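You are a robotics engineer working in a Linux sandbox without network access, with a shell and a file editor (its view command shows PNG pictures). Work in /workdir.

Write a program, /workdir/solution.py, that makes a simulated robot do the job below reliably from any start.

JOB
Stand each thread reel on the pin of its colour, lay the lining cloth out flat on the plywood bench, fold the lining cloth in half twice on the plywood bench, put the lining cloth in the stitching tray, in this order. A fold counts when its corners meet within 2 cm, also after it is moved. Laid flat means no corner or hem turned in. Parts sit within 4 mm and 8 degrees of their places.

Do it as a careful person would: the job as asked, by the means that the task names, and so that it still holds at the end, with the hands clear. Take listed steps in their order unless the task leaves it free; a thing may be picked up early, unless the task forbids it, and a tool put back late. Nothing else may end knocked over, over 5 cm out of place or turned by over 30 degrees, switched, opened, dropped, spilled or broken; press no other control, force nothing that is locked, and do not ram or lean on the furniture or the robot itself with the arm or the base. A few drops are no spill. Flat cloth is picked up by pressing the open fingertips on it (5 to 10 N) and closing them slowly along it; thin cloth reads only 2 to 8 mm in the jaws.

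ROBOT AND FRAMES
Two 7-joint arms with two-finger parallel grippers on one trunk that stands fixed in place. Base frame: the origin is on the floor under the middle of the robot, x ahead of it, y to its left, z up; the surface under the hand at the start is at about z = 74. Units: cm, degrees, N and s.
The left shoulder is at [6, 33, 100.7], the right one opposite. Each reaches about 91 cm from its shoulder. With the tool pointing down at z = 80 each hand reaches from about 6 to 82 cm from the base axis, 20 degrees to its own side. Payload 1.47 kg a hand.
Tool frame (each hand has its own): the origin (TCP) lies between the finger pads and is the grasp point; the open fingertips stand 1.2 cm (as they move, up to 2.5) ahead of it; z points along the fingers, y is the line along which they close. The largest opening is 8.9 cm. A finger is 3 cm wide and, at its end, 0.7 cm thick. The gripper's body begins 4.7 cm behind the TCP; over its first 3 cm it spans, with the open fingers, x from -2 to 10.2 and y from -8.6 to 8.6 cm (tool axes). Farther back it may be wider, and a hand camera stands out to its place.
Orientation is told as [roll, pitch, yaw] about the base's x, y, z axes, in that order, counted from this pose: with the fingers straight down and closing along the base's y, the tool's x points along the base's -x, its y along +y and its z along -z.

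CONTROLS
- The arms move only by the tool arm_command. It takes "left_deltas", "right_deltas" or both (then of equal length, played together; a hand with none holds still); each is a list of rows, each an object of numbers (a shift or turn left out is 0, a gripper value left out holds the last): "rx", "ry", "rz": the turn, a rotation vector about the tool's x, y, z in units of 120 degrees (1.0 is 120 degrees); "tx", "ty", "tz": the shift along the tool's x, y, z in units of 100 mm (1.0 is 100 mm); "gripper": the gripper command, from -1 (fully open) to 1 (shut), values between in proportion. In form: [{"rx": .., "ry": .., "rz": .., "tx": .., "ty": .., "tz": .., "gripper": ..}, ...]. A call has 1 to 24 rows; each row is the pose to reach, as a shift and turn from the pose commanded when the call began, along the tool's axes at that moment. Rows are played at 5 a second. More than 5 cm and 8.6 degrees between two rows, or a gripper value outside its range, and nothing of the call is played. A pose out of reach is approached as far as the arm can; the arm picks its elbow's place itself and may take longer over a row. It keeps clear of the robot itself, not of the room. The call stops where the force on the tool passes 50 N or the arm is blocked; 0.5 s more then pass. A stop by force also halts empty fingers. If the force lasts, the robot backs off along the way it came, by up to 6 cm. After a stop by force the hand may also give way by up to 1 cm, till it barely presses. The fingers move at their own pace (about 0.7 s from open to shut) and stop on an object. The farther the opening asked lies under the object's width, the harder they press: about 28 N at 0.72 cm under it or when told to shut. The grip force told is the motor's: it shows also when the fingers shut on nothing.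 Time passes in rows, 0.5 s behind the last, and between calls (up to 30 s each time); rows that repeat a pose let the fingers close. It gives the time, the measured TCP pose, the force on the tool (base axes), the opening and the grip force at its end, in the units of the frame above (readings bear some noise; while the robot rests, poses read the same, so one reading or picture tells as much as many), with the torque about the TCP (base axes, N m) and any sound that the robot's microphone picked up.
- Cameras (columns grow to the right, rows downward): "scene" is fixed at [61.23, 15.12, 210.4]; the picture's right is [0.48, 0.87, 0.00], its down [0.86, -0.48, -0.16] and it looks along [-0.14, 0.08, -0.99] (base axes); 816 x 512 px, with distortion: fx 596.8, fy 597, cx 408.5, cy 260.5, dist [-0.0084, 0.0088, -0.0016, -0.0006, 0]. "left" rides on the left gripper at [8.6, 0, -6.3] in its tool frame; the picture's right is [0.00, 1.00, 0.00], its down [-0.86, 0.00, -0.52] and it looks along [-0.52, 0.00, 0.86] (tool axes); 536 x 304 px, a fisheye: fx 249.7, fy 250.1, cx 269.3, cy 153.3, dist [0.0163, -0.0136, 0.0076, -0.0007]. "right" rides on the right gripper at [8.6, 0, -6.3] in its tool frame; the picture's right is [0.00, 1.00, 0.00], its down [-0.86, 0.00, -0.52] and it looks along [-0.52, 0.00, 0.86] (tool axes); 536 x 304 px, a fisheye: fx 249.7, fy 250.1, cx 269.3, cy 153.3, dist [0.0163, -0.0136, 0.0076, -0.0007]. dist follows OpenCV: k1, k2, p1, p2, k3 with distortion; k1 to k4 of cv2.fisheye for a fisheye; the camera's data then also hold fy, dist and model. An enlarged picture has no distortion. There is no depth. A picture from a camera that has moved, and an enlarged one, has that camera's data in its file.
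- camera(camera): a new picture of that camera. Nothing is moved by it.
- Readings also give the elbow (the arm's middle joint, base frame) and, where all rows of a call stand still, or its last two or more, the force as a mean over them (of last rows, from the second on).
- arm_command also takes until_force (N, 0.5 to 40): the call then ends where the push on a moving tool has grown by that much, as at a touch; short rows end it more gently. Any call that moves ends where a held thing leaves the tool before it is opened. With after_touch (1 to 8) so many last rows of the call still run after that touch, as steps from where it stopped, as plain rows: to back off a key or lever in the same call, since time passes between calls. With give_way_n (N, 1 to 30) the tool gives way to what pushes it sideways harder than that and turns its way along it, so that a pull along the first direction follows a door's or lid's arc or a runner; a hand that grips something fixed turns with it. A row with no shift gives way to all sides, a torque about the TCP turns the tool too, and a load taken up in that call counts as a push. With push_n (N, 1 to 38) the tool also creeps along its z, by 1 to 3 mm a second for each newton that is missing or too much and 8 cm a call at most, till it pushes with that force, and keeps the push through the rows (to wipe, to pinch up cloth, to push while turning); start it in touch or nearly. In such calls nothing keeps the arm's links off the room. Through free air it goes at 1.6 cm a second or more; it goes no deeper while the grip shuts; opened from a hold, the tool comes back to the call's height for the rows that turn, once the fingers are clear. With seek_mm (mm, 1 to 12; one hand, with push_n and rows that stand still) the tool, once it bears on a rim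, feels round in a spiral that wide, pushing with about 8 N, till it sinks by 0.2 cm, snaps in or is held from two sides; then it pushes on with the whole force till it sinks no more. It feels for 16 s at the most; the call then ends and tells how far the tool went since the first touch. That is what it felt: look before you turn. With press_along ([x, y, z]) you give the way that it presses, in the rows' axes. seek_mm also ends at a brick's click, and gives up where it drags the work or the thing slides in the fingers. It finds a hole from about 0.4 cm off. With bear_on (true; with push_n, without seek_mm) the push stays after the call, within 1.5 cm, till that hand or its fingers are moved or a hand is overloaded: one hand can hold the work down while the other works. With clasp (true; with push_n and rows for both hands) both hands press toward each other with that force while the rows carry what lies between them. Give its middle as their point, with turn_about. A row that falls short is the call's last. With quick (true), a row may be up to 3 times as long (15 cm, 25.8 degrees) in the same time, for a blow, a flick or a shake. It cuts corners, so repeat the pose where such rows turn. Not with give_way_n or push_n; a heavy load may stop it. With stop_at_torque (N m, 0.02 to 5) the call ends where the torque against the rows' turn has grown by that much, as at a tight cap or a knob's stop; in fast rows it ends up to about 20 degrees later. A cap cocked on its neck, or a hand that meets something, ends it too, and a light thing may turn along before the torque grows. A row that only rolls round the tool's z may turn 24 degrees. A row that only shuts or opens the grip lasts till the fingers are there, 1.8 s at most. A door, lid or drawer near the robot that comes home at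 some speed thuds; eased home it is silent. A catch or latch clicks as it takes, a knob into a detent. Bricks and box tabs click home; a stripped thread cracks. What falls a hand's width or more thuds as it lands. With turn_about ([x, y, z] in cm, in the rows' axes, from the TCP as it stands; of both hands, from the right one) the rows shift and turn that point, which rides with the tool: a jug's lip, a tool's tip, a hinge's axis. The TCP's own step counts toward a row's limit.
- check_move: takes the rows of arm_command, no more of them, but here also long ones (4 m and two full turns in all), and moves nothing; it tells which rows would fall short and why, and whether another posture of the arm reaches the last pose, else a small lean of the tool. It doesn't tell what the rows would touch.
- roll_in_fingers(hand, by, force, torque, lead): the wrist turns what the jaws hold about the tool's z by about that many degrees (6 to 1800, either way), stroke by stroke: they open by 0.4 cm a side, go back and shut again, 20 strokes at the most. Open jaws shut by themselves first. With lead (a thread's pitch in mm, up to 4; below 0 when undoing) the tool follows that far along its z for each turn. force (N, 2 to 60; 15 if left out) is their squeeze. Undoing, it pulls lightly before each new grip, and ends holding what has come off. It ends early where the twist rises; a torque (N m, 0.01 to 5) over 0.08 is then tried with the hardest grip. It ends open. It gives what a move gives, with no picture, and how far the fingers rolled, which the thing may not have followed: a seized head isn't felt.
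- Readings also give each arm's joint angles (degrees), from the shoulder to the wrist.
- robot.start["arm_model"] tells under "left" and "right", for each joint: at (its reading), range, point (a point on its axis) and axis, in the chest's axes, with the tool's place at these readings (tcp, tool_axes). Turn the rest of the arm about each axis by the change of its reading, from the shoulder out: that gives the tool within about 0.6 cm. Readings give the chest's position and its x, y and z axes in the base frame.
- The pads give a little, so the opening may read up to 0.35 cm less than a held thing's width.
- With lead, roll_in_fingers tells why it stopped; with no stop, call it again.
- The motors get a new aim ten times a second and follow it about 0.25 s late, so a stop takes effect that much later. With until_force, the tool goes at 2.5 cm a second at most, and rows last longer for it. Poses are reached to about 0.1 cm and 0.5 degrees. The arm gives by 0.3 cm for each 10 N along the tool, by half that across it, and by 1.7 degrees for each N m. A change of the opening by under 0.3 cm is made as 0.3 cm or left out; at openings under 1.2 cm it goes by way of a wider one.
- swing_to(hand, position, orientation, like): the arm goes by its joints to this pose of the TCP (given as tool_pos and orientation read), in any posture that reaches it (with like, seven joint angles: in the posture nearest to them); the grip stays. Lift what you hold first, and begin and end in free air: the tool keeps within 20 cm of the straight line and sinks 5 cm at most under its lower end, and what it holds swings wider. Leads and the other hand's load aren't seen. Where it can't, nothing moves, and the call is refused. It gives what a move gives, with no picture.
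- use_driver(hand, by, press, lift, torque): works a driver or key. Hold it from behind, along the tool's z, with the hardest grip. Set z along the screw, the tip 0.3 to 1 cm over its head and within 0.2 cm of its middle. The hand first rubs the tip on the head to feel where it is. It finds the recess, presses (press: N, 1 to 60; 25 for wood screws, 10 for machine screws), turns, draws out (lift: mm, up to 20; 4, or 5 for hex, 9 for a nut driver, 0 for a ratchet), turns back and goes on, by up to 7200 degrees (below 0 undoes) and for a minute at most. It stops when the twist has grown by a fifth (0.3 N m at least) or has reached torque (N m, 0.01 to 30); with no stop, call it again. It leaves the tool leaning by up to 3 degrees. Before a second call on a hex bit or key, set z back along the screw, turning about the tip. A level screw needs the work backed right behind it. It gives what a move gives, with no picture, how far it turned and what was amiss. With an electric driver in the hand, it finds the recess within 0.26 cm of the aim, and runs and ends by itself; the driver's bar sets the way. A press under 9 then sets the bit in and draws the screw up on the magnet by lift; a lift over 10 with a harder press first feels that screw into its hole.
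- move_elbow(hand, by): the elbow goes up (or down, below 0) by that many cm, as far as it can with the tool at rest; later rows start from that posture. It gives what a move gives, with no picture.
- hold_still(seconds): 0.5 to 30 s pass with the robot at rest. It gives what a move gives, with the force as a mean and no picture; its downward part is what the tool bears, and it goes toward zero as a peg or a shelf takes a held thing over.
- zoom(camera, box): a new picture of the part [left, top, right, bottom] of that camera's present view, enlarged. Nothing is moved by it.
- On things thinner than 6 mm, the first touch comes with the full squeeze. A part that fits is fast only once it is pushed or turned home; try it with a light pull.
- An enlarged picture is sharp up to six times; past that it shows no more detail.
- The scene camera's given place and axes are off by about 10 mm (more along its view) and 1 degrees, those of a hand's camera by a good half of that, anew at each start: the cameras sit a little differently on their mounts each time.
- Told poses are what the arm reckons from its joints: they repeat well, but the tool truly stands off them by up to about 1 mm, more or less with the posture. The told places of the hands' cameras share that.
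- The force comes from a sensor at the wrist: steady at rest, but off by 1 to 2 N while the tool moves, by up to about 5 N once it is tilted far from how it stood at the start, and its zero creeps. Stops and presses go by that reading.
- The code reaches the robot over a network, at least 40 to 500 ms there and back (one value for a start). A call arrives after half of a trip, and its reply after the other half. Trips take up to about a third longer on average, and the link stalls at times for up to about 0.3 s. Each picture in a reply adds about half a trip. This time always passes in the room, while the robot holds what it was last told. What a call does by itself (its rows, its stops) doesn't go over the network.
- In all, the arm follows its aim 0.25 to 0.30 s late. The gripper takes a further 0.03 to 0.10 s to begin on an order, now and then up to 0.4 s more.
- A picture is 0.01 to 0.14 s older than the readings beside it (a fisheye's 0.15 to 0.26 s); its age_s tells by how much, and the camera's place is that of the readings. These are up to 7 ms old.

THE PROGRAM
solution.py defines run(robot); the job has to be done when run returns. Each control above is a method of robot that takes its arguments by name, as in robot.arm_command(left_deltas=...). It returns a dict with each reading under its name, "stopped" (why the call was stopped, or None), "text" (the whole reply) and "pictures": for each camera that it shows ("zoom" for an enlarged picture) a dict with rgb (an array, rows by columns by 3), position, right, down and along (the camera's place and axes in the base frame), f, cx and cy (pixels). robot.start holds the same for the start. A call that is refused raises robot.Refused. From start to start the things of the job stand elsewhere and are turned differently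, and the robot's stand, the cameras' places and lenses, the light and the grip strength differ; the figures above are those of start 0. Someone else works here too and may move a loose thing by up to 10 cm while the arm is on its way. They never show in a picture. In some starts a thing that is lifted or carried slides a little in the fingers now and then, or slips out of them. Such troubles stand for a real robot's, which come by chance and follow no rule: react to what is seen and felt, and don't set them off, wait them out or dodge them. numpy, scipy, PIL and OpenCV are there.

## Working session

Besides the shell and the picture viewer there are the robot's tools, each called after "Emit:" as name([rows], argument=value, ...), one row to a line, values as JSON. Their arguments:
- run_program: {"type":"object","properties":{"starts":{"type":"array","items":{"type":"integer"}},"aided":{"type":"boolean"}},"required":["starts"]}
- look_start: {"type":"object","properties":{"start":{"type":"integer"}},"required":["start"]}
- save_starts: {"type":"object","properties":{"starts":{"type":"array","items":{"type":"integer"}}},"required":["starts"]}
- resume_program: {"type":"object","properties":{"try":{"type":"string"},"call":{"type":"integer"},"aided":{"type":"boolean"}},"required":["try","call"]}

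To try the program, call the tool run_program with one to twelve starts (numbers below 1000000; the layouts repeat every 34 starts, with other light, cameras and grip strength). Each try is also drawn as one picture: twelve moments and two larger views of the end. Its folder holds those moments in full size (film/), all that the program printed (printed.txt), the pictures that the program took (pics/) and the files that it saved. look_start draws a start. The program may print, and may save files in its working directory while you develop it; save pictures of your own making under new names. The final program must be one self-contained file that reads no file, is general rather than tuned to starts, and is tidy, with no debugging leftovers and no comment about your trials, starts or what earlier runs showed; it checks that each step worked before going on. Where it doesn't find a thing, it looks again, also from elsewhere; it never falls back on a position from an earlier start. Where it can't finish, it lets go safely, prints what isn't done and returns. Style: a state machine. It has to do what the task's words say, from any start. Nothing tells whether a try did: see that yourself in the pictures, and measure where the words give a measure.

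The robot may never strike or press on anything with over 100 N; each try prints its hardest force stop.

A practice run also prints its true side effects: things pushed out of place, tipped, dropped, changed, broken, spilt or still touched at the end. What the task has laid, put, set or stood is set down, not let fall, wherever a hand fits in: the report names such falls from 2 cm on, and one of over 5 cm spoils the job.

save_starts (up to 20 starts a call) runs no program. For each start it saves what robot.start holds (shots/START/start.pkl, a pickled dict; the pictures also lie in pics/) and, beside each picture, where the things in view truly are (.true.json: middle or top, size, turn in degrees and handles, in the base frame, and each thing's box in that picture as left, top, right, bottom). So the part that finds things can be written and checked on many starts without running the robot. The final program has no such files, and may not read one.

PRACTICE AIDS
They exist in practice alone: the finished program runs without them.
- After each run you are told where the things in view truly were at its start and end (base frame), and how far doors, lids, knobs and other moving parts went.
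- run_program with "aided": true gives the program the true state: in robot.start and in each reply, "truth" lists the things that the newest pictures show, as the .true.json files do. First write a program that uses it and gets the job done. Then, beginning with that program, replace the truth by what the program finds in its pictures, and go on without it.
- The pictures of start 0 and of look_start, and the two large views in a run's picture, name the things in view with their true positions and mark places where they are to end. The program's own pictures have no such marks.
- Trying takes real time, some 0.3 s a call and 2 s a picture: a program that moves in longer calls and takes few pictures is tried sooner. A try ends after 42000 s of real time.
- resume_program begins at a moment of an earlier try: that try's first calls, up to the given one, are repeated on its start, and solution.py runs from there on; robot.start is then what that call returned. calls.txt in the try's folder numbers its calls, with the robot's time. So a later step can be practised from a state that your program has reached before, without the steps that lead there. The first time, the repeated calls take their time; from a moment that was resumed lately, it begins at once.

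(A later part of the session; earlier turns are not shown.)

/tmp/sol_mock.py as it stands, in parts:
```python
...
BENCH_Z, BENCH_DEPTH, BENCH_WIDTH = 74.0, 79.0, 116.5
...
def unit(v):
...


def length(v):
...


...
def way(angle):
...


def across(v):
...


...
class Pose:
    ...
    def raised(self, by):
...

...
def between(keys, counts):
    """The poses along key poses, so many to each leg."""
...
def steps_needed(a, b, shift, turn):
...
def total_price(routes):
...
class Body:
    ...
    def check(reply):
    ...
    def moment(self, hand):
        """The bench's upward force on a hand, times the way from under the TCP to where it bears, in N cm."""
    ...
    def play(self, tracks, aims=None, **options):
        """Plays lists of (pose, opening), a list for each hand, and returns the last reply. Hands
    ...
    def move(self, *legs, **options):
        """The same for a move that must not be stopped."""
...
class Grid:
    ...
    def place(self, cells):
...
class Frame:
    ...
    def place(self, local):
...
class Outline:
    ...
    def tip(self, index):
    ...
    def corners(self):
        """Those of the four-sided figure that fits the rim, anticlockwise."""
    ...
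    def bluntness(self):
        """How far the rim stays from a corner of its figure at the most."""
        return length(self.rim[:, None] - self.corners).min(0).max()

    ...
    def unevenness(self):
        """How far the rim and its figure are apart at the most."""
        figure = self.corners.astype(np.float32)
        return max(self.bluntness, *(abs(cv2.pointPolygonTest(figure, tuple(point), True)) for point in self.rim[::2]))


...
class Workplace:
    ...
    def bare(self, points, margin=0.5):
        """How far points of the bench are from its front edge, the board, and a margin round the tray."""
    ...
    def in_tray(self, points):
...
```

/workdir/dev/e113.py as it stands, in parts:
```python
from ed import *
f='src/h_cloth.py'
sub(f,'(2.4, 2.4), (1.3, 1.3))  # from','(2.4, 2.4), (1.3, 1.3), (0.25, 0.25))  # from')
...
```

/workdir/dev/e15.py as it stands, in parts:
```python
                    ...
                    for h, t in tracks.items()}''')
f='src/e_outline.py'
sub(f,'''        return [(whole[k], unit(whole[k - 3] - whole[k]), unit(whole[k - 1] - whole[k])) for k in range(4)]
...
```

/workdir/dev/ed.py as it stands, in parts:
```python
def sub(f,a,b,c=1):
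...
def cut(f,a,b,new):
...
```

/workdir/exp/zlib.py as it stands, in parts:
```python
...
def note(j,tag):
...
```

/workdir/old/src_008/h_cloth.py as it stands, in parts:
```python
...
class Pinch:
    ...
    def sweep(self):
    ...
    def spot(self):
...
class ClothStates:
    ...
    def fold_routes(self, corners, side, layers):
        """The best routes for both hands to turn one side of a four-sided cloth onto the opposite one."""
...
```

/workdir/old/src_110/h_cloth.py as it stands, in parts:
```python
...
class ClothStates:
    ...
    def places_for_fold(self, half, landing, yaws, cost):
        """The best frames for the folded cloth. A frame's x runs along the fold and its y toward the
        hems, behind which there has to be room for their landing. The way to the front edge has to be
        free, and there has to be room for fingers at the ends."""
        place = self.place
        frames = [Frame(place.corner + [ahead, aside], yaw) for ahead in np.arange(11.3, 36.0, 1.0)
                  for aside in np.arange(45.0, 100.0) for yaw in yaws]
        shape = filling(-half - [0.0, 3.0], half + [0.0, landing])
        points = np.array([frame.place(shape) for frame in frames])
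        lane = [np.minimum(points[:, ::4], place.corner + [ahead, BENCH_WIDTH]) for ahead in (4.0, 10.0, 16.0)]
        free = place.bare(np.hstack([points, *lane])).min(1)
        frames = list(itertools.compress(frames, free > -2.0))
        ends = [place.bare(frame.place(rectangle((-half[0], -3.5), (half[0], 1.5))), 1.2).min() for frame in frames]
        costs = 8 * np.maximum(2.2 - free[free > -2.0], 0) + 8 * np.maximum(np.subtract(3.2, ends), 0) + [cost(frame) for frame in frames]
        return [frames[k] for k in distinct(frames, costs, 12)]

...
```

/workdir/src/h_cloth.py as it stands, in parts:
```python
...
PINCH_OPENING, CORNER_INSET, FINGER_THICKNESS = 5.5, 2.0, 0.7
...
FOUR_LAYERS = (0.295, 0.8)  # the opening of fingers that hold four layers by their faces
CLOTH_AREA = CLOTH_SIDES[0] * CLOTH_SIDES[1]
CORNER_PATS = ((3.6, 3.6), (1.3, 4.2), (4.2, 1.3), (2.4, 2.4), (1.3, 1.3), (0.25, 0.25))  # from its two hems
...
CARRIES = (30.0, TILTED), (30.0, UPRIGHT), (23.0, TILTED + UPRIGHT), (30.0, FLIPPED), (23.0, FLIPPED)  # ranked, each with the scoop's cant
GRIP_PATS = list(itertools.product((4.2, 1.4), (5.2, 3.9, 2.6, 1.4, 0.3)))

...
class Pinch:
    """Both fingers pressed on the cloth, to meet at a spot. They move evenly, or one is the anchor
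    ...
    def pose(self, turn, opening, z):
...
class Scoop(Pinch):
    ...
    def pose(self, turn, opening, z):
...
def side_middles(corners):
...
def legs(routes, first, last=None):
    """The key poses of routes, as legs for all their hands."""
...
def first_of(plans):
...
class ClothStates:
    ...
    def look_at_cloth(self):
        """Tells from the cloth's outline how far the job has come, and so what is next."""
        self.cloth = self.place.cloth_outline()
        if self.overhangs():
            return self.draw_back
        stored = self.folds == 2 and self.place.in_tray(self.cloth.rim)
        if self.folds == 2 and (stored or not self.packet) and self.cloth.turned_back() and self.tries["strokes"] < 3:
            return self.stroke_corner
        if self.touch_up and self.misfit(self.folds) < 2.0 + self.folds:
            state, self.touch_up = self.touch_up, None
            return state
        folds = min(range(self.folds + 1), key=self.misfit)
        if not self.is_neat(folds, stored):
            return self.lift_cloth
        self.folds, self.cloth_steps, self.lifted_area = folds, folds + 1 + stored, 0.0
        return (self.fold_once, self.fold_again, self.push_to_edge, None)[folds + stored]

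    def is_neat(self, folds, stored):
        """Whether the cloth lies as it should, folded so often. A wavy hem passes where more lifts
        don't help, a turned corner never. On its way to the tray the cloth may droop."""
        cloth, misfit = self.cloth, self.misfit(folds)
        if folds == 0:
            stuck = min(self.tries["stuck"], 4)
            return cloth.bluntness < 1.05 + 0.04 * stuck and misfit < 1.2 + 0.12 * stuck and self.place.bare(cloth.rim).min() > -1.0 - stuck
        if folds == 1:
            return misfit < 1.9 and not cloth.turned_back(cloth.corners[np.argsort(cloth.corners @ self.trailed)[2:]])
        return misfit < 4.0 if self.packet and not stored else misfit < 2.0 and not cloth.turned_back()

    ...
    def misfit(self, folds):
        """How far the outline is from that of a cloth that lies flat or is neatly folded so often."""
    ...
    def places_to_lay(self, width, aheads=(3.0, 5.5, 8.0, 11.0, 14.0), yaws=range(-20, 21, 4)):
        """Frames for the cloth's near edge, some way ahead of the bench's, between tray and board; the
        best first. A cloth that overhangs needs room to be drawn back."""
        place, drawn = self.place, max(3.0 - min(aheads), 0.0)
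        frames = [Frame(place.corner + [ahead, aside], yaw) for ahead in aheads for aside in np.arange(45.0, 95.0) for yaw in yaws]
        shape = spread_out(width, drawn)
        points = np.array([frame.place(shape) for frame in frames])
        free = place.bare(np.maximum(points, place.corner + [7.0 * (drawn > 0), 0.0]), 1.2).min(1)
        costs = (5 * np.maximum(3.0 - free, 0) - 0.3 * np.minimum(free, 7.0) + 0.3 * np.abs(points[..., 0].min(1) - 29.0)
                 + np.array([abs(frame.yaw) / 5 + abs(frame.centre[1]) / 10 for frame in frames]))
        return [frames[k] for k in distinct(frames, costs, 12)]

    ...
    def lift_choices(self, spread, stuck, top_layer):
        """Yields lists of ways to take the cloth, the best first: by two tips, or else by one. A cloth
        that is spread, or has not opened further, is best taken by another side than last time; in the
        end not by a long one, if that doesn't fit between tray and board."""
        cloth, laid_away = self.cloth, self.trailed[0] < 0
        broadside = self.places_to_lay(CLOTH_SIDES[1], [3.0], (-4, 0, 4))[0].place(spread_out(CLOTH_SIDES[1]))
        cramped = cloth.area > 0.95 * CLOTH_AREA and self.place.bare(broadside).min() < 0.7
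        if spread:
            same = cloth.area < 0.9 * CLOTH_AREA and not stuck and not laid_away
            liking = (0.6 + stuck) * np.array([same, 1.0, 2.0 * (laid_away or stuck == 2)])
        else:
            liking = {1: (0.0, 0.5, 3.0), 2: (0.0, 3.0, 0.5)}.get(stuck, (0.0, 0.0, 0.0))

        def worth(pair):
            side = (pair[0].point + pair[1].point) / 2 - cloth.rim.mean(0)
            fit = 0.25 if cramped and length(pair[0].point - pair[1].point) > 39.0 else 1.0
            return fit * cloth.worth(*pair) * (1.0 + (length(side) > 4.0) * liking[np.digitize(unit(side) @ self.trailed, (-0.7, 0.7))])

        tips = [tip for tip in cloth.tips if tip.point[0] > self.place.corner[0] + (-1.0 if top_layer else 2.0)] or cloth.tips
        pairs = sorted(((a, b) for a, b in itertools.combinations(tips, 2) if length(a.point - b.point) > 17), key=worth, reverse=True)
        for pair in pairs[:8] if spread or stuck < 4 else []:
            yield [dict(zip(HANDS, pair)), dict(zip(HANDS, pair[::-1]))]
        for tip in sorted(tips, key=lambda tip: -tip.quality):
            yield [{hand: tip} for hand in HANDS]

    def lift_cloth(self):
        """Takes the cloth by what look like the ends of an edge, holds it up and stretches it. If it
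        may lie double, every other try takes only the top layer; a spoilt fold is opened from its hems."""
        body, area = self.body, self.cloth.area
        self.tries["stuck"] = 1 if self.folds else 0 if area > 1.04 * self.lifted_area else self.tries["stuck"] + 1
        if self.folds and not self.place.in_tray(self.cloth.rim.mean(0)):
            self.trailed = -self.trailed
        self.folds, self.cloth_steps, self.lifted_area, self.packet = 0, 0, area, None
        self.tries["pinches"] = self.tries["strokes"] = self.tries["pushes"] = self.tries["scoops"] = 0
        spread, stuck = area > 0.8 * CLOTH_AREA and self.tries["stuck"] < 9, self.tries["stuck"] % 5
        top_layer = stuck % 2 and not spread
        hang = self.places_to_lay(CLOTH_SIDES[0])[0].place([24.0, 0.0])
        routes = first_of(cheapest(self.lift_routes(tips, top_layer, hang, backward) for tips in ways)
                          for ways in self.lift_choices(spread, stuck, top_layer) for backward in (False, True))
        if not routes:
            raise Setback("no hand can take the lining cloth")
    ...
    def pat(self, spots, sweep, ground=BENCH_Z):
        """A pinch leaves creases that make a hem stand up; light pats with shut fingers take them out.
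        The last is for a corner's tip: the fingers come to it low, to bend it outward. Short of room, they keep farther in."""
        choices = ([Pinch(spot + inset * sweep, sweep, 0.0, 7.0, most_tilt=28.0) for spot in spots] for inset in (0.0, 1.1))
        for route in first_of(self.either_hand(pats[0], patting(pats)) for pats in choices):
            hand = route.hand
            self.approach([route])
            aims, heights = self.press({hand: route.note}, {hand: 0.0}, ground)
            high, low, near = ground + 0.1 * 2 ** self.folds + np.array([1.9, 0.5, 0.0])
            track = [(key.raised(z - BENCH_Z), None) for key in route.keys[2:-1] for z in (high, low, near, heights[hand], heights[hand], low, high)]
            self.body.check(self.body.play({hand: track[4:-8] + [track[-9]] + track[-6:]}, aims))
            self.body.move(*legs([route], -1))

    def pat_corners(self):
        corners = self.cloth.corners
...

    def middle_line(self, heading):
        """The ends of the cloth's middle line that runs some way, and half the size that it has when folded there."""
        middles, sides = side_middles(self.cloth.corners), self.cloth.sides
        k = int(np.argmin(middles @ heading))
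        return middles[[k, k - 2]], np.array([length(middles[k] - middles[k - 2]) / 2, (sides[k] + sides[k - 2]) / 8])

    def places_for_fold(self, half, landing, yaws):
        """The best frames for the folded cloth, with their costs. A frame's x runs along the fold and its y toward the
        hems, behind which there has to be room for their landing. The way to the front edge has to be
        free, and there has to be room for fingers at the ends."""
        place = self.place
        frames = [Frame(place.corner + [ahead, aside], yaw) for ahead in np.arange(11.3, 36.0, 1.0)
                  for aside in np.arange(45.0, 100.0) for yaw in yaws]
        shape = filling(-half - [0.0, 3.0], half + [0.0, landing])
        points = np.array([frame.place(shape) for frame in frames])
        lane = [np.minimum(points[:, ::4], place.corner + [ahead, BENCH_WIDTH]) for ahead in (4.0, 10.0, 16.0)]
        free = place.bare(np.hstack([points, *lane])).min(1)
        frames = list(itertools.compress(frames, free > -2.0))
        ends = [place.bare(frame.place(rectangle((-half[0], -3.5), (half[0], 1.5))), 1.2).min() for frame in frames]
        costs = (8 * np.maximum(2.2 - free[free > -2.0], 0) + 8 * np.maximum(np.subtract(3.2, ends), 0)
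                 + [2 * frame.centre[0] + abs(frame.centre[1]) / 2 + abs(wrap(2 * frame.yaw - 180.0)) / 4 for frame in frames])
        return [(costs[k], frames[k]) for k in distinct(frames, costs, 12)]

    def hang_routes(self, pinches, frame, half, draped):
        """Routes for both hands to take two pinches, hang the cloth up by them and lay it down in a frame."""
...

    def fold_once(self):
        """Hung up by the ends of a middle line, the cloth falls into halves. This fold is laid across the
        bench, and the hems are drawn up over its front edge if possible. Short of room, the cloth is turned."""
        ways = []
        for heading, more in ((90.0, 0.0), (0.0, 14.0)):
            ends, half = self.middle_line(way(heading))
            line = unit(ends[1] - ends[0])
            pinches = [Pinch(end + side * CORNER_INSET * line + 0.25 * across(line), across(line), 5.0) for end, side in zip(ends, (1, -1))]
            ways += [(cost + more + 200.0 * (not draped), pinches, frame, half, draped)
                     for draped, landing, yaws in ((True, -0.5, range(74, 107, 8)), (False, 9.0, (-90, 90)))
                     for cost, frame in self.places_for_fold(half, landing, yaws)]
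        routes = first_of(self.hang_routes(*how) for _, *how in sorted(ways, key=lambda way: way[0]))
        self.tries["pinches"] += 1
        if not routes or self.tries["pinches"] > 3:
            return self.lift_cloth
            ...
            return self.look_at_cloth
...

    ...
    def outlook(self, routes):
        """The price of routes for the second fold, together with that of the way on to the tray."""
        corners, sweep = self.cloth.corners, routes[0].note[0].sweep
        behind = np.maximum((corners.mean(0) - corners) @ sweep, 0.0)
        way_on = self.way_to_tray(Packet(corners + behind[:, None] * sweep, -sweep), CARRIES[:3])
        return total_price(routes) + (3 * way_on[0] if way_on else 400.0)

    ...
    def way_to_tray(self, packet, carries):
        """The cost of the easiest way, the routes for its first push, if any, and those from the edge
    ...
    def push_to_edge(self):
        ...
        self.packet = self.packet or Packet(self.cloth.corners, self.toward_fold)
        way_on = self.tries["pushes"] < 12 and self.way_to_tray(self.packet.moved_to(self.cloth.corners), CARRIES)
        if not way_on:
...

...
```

```bash
cd /workdir/dev; cat > e114.py <<'E'
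from ed import *
f='src/h_cloth.py'
sub(f,'(4.2, 1.4), (5.2, 3.9, 2.6, 1.4, 0.3)','(4.2, 1.4), (5.1, 3.9, 2.7, 1.5, 0.3)')
cut(f,'            high, low, near = ground + 0.1','            self.body.move(*legs([route], -1))\n\n    def pat_corners','''            high, low, near = ground - BENCH_Z + 0.1 * 2 ** self.folds + np.array([1.9, 0.5, 0.0])
            down, poses = heights[hand] - BENCH_Z, []
            for last, key in zip(route.keys[1:], route.keys[2:-2]):
                poses += [pose.raised(high) for pose in between([last, key], [steps_needed(last, key, 4.5, 7.0)])]
                poses += [key.raised(z) for z in (low, near, down, down, low, high)]
            poses = poses[4:-1] + [poses[-2]] + [route.keys[-2].raised(z) for z in (low, near, *[down] * (3 + 3 * self.folds), low, high)]
            self.body.check(self.body.play({hand: [(pose, None) for pose in poses]}, aims))
''')
sub(f,'''        if self.folds and not self.place.in_tray(self.cloth.rim.mean(0)):
            self.trailed = -self.trailed
''','')
sub(f,'''        self.tries["stuck"] = 1 if self.folds else 0 if area > 1.04 * self.lifted_area else self.tries["stuck"] + 1
''','''        opened = area - self.lifted_area > max(0.04 * self.lifted_area, 0.12 * (CLOTH_AREA - self.lifted_area))
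        self.tries["stuck"] = 1 if self.folds else 0 if opened else self.tries["stuck"] + 1
''')
cut(f,'''        that is spread, or has not opened further, is best''','''        if spread:
            same''','''        that is spread, or has not opened further, is best taken by another side than last time, so that its
        worst corner comes to the front; in the end by a short side."""
        cloth, laid_away = self.cloth, self.trailed[0] < 0
        flawed = spread and (stuck or cloth.bluntness.max() > SHARP)
        worst = cloth.corners[cloth.bluntness.argmax()]
''')
sub(f,'''            fit = 0.25 if cramped and length(pair[0].point - pair[1].point) > 39.0 else 1.0
            return fit * cloth''','''            fit = 0.35 if cloth.area > 0.95 * CLOTH_AREA and length(pair[0].point - pair[1].point) > 39.0 else 1.0
            mends = 4.0 if flawed and unit(side)[0] < 0.7 and min(length(tip.point - worst) for tip in pair) < 5.0 else 1.0
            return fit * mends * cloth''')
sub(f,'cloth.bluntness < 1.05 + 0.04 * stuck and misfit < 1.2 + 0.12 * stuck and self.place.bare(cloth.rim).min() > -1.0 - stuck',
 '''(cloth.bluntness.max() - slack < SHARP + 0.04 * stuck and misfit - slack < 1.2 + 0.12 * stuck
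                    and self.place.bare(cloth.rim).min() > -1.0 - stuck)''')
sub(f,'def is_neat(self, folds, stored):','def is_neat(self, folds, stored, slack=0.0):')
sub(f,'if self.touch_up and self.misfit(self.folds) < 2.0 + self.folds:','if self.touch_up and (self.misfit(self.folds) < 2.0 + self.folds if self.folds else self.is_neat(0, False, 0.35)):')
sub(f,'CLOTH_AREA = ','SHARP = 1.05  # how blunt a corner may look that is not turned in\nCLOTH_AREA = ')
cut(f,'    def fold_once(self):','''        self.tries["pinches"] += 1''','''    def fold_routes(self, ends, half):
        """Routes to fold the cloth at a middle line. The fold is laid across the bench, and the hems
        are drawn up over its front edge if possible."""
        line = unit(ends[1] - ends[0])
        pinches = [Pinch(end + side * CORNER_INSET * line + 0.25 * across(line), across(line), 5.0) for end, side in zip(ends, (1, -1))]
        return first_of(self.hang_routes(pinches, frame, half, draped)
                        for draped, landing, yaws in ((True, -0.5, range(74, 107, 8)), (False, 9.0, (-90, 90)))
                        for frame in self.places_for_fold(half, landing, yaws))

    def fold_once(self):
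        """Hung up by the ends of a middle line, the cloth falls into halves. The shorter line makes the
        second fold easier; if it is out of reach, the cloth is first laid another way round."""
        shorter, longer = sorted((self.middle_line(way(heading)) for heading in (0.0, 90.0)), key=lambda line: line[1][0])
        routes = self.fold_routes(*shorter)
        if not routes:
            self.tries["turns"] += 1
            routes = [] if self.tries["turns"] % 2 else self.fold_routes(*longer)
''')
sub(f,'The best frames for the folded cloth, with their costs. A','The best frames for the folded cloth. A')
sub(f,'return [(costs[k], frames[k]) for k in distinct','return [frames[k] for k in distinct')
sub(f,'''together with that of the way on to the tray."""''','''together with that of the way on to the tray.
        The left end is the better one to take."""''')
sub(f,'return total_price(routes) + (3 * way_on[0]','return total_price(routes) + 130.0 * (sweep[1] > 0) + (3 * way_on[0]')
sub(f,'''way_on = self.tries["pushes"] < 12 and self.way_to_tray(''','''hopeful = self.tries["pushes"] < 12 and self.tries["scoops"] < 3
        way_on = hopeful and self.way_to_tray(''')
sub(f,'''    def middle_line(self, heading):
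        """The ends of the cloth's middle line that runs some way, and half the size that it has when folded there."""
        middles, sides = side_middles(self.cloth.corners), self.cloth.sides
        k = int(np.argmin(middles @ heading))
''','''    def middle_line(self, k):
        """The ends of the cloth's middle line from one of its sides, and half the size that it has when folded there."""
        middles, sides = side_middles(self.cloth.corners), self.cloth.sides
        k = min(k, k + 2, key=lambda side: middles[side].sum())
''')
sub(f,'sorted((self.middle_line(way(heading)) for heading in (0.0, 90.0)), key','sorted(map(self.middle_line, (0, 1)), key')
g='src/e_outline.py'
sub(g,'''from a corner of its figure at the most."""
        return length(self.rim[:, None] - self.corners).min(0).max()''','''from each corner of its figure."""
        return length(self.rim[:, None] - self.corners).min(0)''')
sub(g,'max(self.bluntness, *','max(*self.bluntness, *')
E
PYTHONPATH=. python e114.py; cd ..; ./build.sh exp/dbg.py; cp solution.py /tmp/sol_mock.py; cd dev; cat > k6.py <<'E'
from rp import *
class Stop(Exception): pass
for a in sys.argv[1:]:
    run,n,folds,st=a.split(':'); m,j,p=moment(run.replace('_','_start'),int(n)); j.trailed=np.array([1. if folds=='0' else -1.,0]); j.folds=int(folds); j.lifted_area=j.cloth.area if int(st) else 0; j.tries['stuck']=int(st)-1
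    def take(r): print(a,f'{j.cloth.area:.0f} mid',j.cloth.rim.mean(0).round(),*[f"{x.hand[0]}{x.note[0].spot.round(1)} in{G['bearing'](x.note[0].sweep):.0f} top{not x.note[0].anchored} l{length(x.note[1].lean):.0f}" for x in r],flush=True); raise Stop
    j.take=take
    try: j.lift_cloth()
    except Stop: pass
E
export SOL=/tmp/sol_mock.py; (timeout 100 python k6.py 113_29:137:1:0 112_211:151:1:0 112_235:265:1:0 113_13:162:1:0 113_1:185:1:0 112_219:253:1:0 113_218:166:0:0 113_219:124:0:1 113_219:233:0:1 112_206:258:0:0; FIRST="()" WIDE=1 timeout 100 python dry12.py 1 2 4 7 10 13 15 29 32 ) > /tmp/o1 2>&1 & FIRST="(0,)" timeout 120 python dry12.py 0 3 6 9 11 13 19 23 27 28 > /tmp/o2 2>&1; wait; cut -c1-190 /tmp/o1 /tmp/o2
```

```text
113_29:137:1:0 790 mid [30.  4.] r[ 25.  -13.9] in2 topTrue l16 l[26.3 23.1] in-8 topTrue l28
112_211:151:1:0 814 mid [32.  6.] r[ 24.9 -10.2] in0 topTrue l7 l[25.3 20.9] in-42 topTrue l42
112_235:265:1:0 819 mid [36. -1.] r[ 29.4 -17.1] in0 topTrue l7 l[29.5 15. ] in-44 topTrue l42
113_13:162:1:0 769 mid [35. 15.] r[30.2 -2.5] in2 topTrue l0 l[31.1 33.7] in-5 topTrue l28
113_1:185:1:0 804 mid [31.  9.] r[24.4 -6.6] in0 topTrue l0 l[24.5 25.9] in-1 topTrue l42
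112_219:253:1:0 778 mid [31.  4.] r[ 24.8 -11.9] in4 topTrue l7 l[24.8 18.3] in-45 topTrue l28
113_218:166:0:0 1617 mid [51. 19.] r[68.3  5.8] in134 topFalse l7 l[32.1  2.8] in97 topFalse l0
113_219:124:0:1 1525 mid [47.  3.] r[ 31.1 -13.9] in4 topFalse l7 l[30.2 17.2] in-45 topFalse l16
113_219:233:0:1 1516 mid [43.  4.] r[25.6 19.7] in-84 topFalse l0 l[56.6 21.4] in-96 topFalse l0
112_206:258:0:0 1621 mid [51. 10.] r[69.8 -3.8] in93 topFalse l0 l[31.7 -5. ] in88 topFalse l0
1 | 20 | patlrll(3s) | f1TD n2 [32. 12.]/90 free2(2s)
2 | 24 | patll(2s) | f1TD n1 [37.  2.]/90 free2(1s)
4 | 24 | patlll(1s) | f1TD n1 [36. 18.]/90 free1(1s)
7 | 20 | patrllr(3s) | Setback('NOFOLD')
10 | 20 | patllll(1s) | f1TD n2 [32.  8.]/90 free2(2s)
13 | 24 | patlrll(1s) | f1TD n1 [37. 11.]/90 free2(1s)
15 | 20 | patlrrl(2s) | f1T n16 [42.  3.]/-90 free3(10s)
29 | 20 | patlrll(2s) | f1TD n2 [32.  7.]/90 free2(2s)
32 | 24 | patrl(1s) | f1T n17 [48. 29.]/-90 free1(6s)
0 | 20 | patrlll(1s) | f1D n7 [33. 37.]/98 free0(2s) | f2 14 l l7 room1.3 L17 s5 | p[-4. 12.]o0 | p[-2. 16.]o0 | D23 l l28 room0.1 y48 (0, 45, 0) L28 s3 r1.7(13s)
3 | 20 | patlrll(2s) | f1D n1 [32.  8.]/90 free2(1s) | f2 14 r l0 room0.6 L15 s5 | p[-3. 12.]o8 | D23 r l0 room0.7 y4 (0, 45, 0) L0 s0 r1.6(5s)
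6 | 20 | patlrrl(3s) | f1D n1 [32.  6.]/90 free2(1s) | f2 14 r l0 room1.0 L15 s5 | p[-3. 12.]o8 | D23 l l7 room0.5 y2 (0, 45, 0) L7 s0 r1.2(3s)
9 | 24 | patlrrl(1s) | f1D n1 [37.  0.]/90 free2(1s) | f2 14 l l0 room0.9 L15 s5 | p[-3. 12.]o8 | D30 r l0 room1.8 y-4 (0, 45, 0) L0 s3 r1.3(3s)
11 | 20 | patlrll(2s) | f1D n1 [32. 11.]/90 free2(1s) | f2 14 l l7 room0.3 L31 s5 | p[-3. 12.]o8 | D23 r l0 room0.7 y8 (0, 45, 0) L0 s3 r1.1(2s)
13 | 24 | patlrll(2s) | f1D n1 [37. 11.]/90 free2(1s) | f2 14 l l0 room0.9 L15 s5 | p[-3. 12.]o8 | D30 r l0 room2.2 y7 (0, 45, 0) L0 s3 r1.2(3s)
19 | 24 | patlrll(2s) | f1D n1 [37. 11.]/90 free2(1s) | f2 14 l l0 room1.1 L15 s5 | p[-3. 12.]o8 | D30 r l0 room2.2 y7 (0, 45, 0) L0 s3 r1.2(3s)
23 | 20 | patlrrl(2s) | f1D n4 [34.  4.]/90 free0(2s) | f2 -14 r l0 room1.7 L0 s5 | p[ -4. -15.]o0 | D23 r l0 room0.8 y5 (0, 45, 0) L15 s3 r0.7(4s)
27 | 24 | patrrll(2s) | f1D n1 [37. 11.]/90 free2(1s) | f2 14 l l0 room1.1 L0 s5 | p[-3. 12.]o8 | D30 r l7 room1.7 y7 (0, 45, 0) L17 s3 r0.9(3s)
28 | 20 | patlrll(2s) | f1D n1 [32. 15.]/90 free2(1s) | f2 14 l l16 room1.4 L34 s5 | p[-3. 10.]o8 | D23 r l7 room0.7 y9 (0, 45, 0) L7 s3 r0.7(5s)
```

```bash
cd /workdir; ls; wc -l src/*.py; cat build.sh; cat src/z_main.py
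```

```text
__pycache__
build.sh
dev
exp
joints.jsonl
log.txt
old
pics
runs
shots
solution.py
src
start0
tmp
    72 src/a_head.py
   224 src/b_arm.py
   293 src/c_body.py
   143 src/d_view.py
   241 src/e_find.py
   131 src/e_outline.py
   258 src/f_world.py
   384 src/g_reels.py
   876 src/h_cloth.py
    59 src/z_main.py
  2681 total
#!/bin/bash
cd /workdir; cat src/*.py "$@" > solution.py; python -c "import ast;ast.parse(open('/workdir/solution.py').read())"


# ---------------------------------------------------------------- the state machine

MOST_STATES, MOST_SETBACKS, MOST_SECONDS = 400, 40, 3000.0
CLOTH_STEPS = ("laid out flat", "folded once", "folded twice", "in the stitching tray")


class Job(ReelStates, ClothStates):
    """Each state does one step, checks it and returns the next state. A setback leads to the
    fallback state of the present part of the job."""

    def __init__(self, robot):
        self.body = Body(robot)
        self.place = Workplace(self.body)
        self.fallback = self.survey
        self.tries = Counter()
        self.colour = self.hand = self.tilt = self.spot = self.lying = None
        self.last_seen = at(self.place.corner + [25.0, 95.0], BENCH_Z)
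        self.gripping, self.barred = False, []
        self.cloth = self.touch_up = self.toward_fold = self.ridge = self.packet = self.routes = None
        self.holding = {}
        self.folds = self.cloth_steps = self.lifted_area = 0
        self.trailed = way(0.0)

    def run(self):
        state = self.survey
        for _ in range(MOST_STATES):
            if not state or self.tries["setbacks"] > MOST_SETBACKS or self.body.readings["time_s"] > MOST_SECONDS:
                break
            try:
                state = self.enter(state)
            except (Setback, self.body.robot.Refused):
                self.tries["setbacks"] += 1
                state = self.fallback
        if state:
            self.give_up()
        for colour in set(COLOURS) - self.place.seated:
            print(f"Not done: the {colour} reel is not on its pin.")
        for step in CLOTH_STEPS[self.cloth_steps:]:
            print(f"Not done: the lining cloth is not {step}.")

    def enter(self, state):
        return state()

    def give_up(self):
        """Sets down what a hand holds and takes both hands up."""
        body = self.body
        holders = [self.hand] if self.gripping else list(self.holding)
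        with suppress(Setback, body.robot.Refused):
            if holders:
                body.attempt({hand: body.pose(hand).at_height(BENCH_Z + 3.5) for hand in holders}, until_force=3)
            body.attempt({"open": dict.fromkeys(HANDS, PINCH_OPENING), "wait": 0.8})
            for hand in HANDS:
                body.withdraw(hand, TRAVEL_Z, self.place.furniture())


def run(robot):
    Job(robot).run()
```

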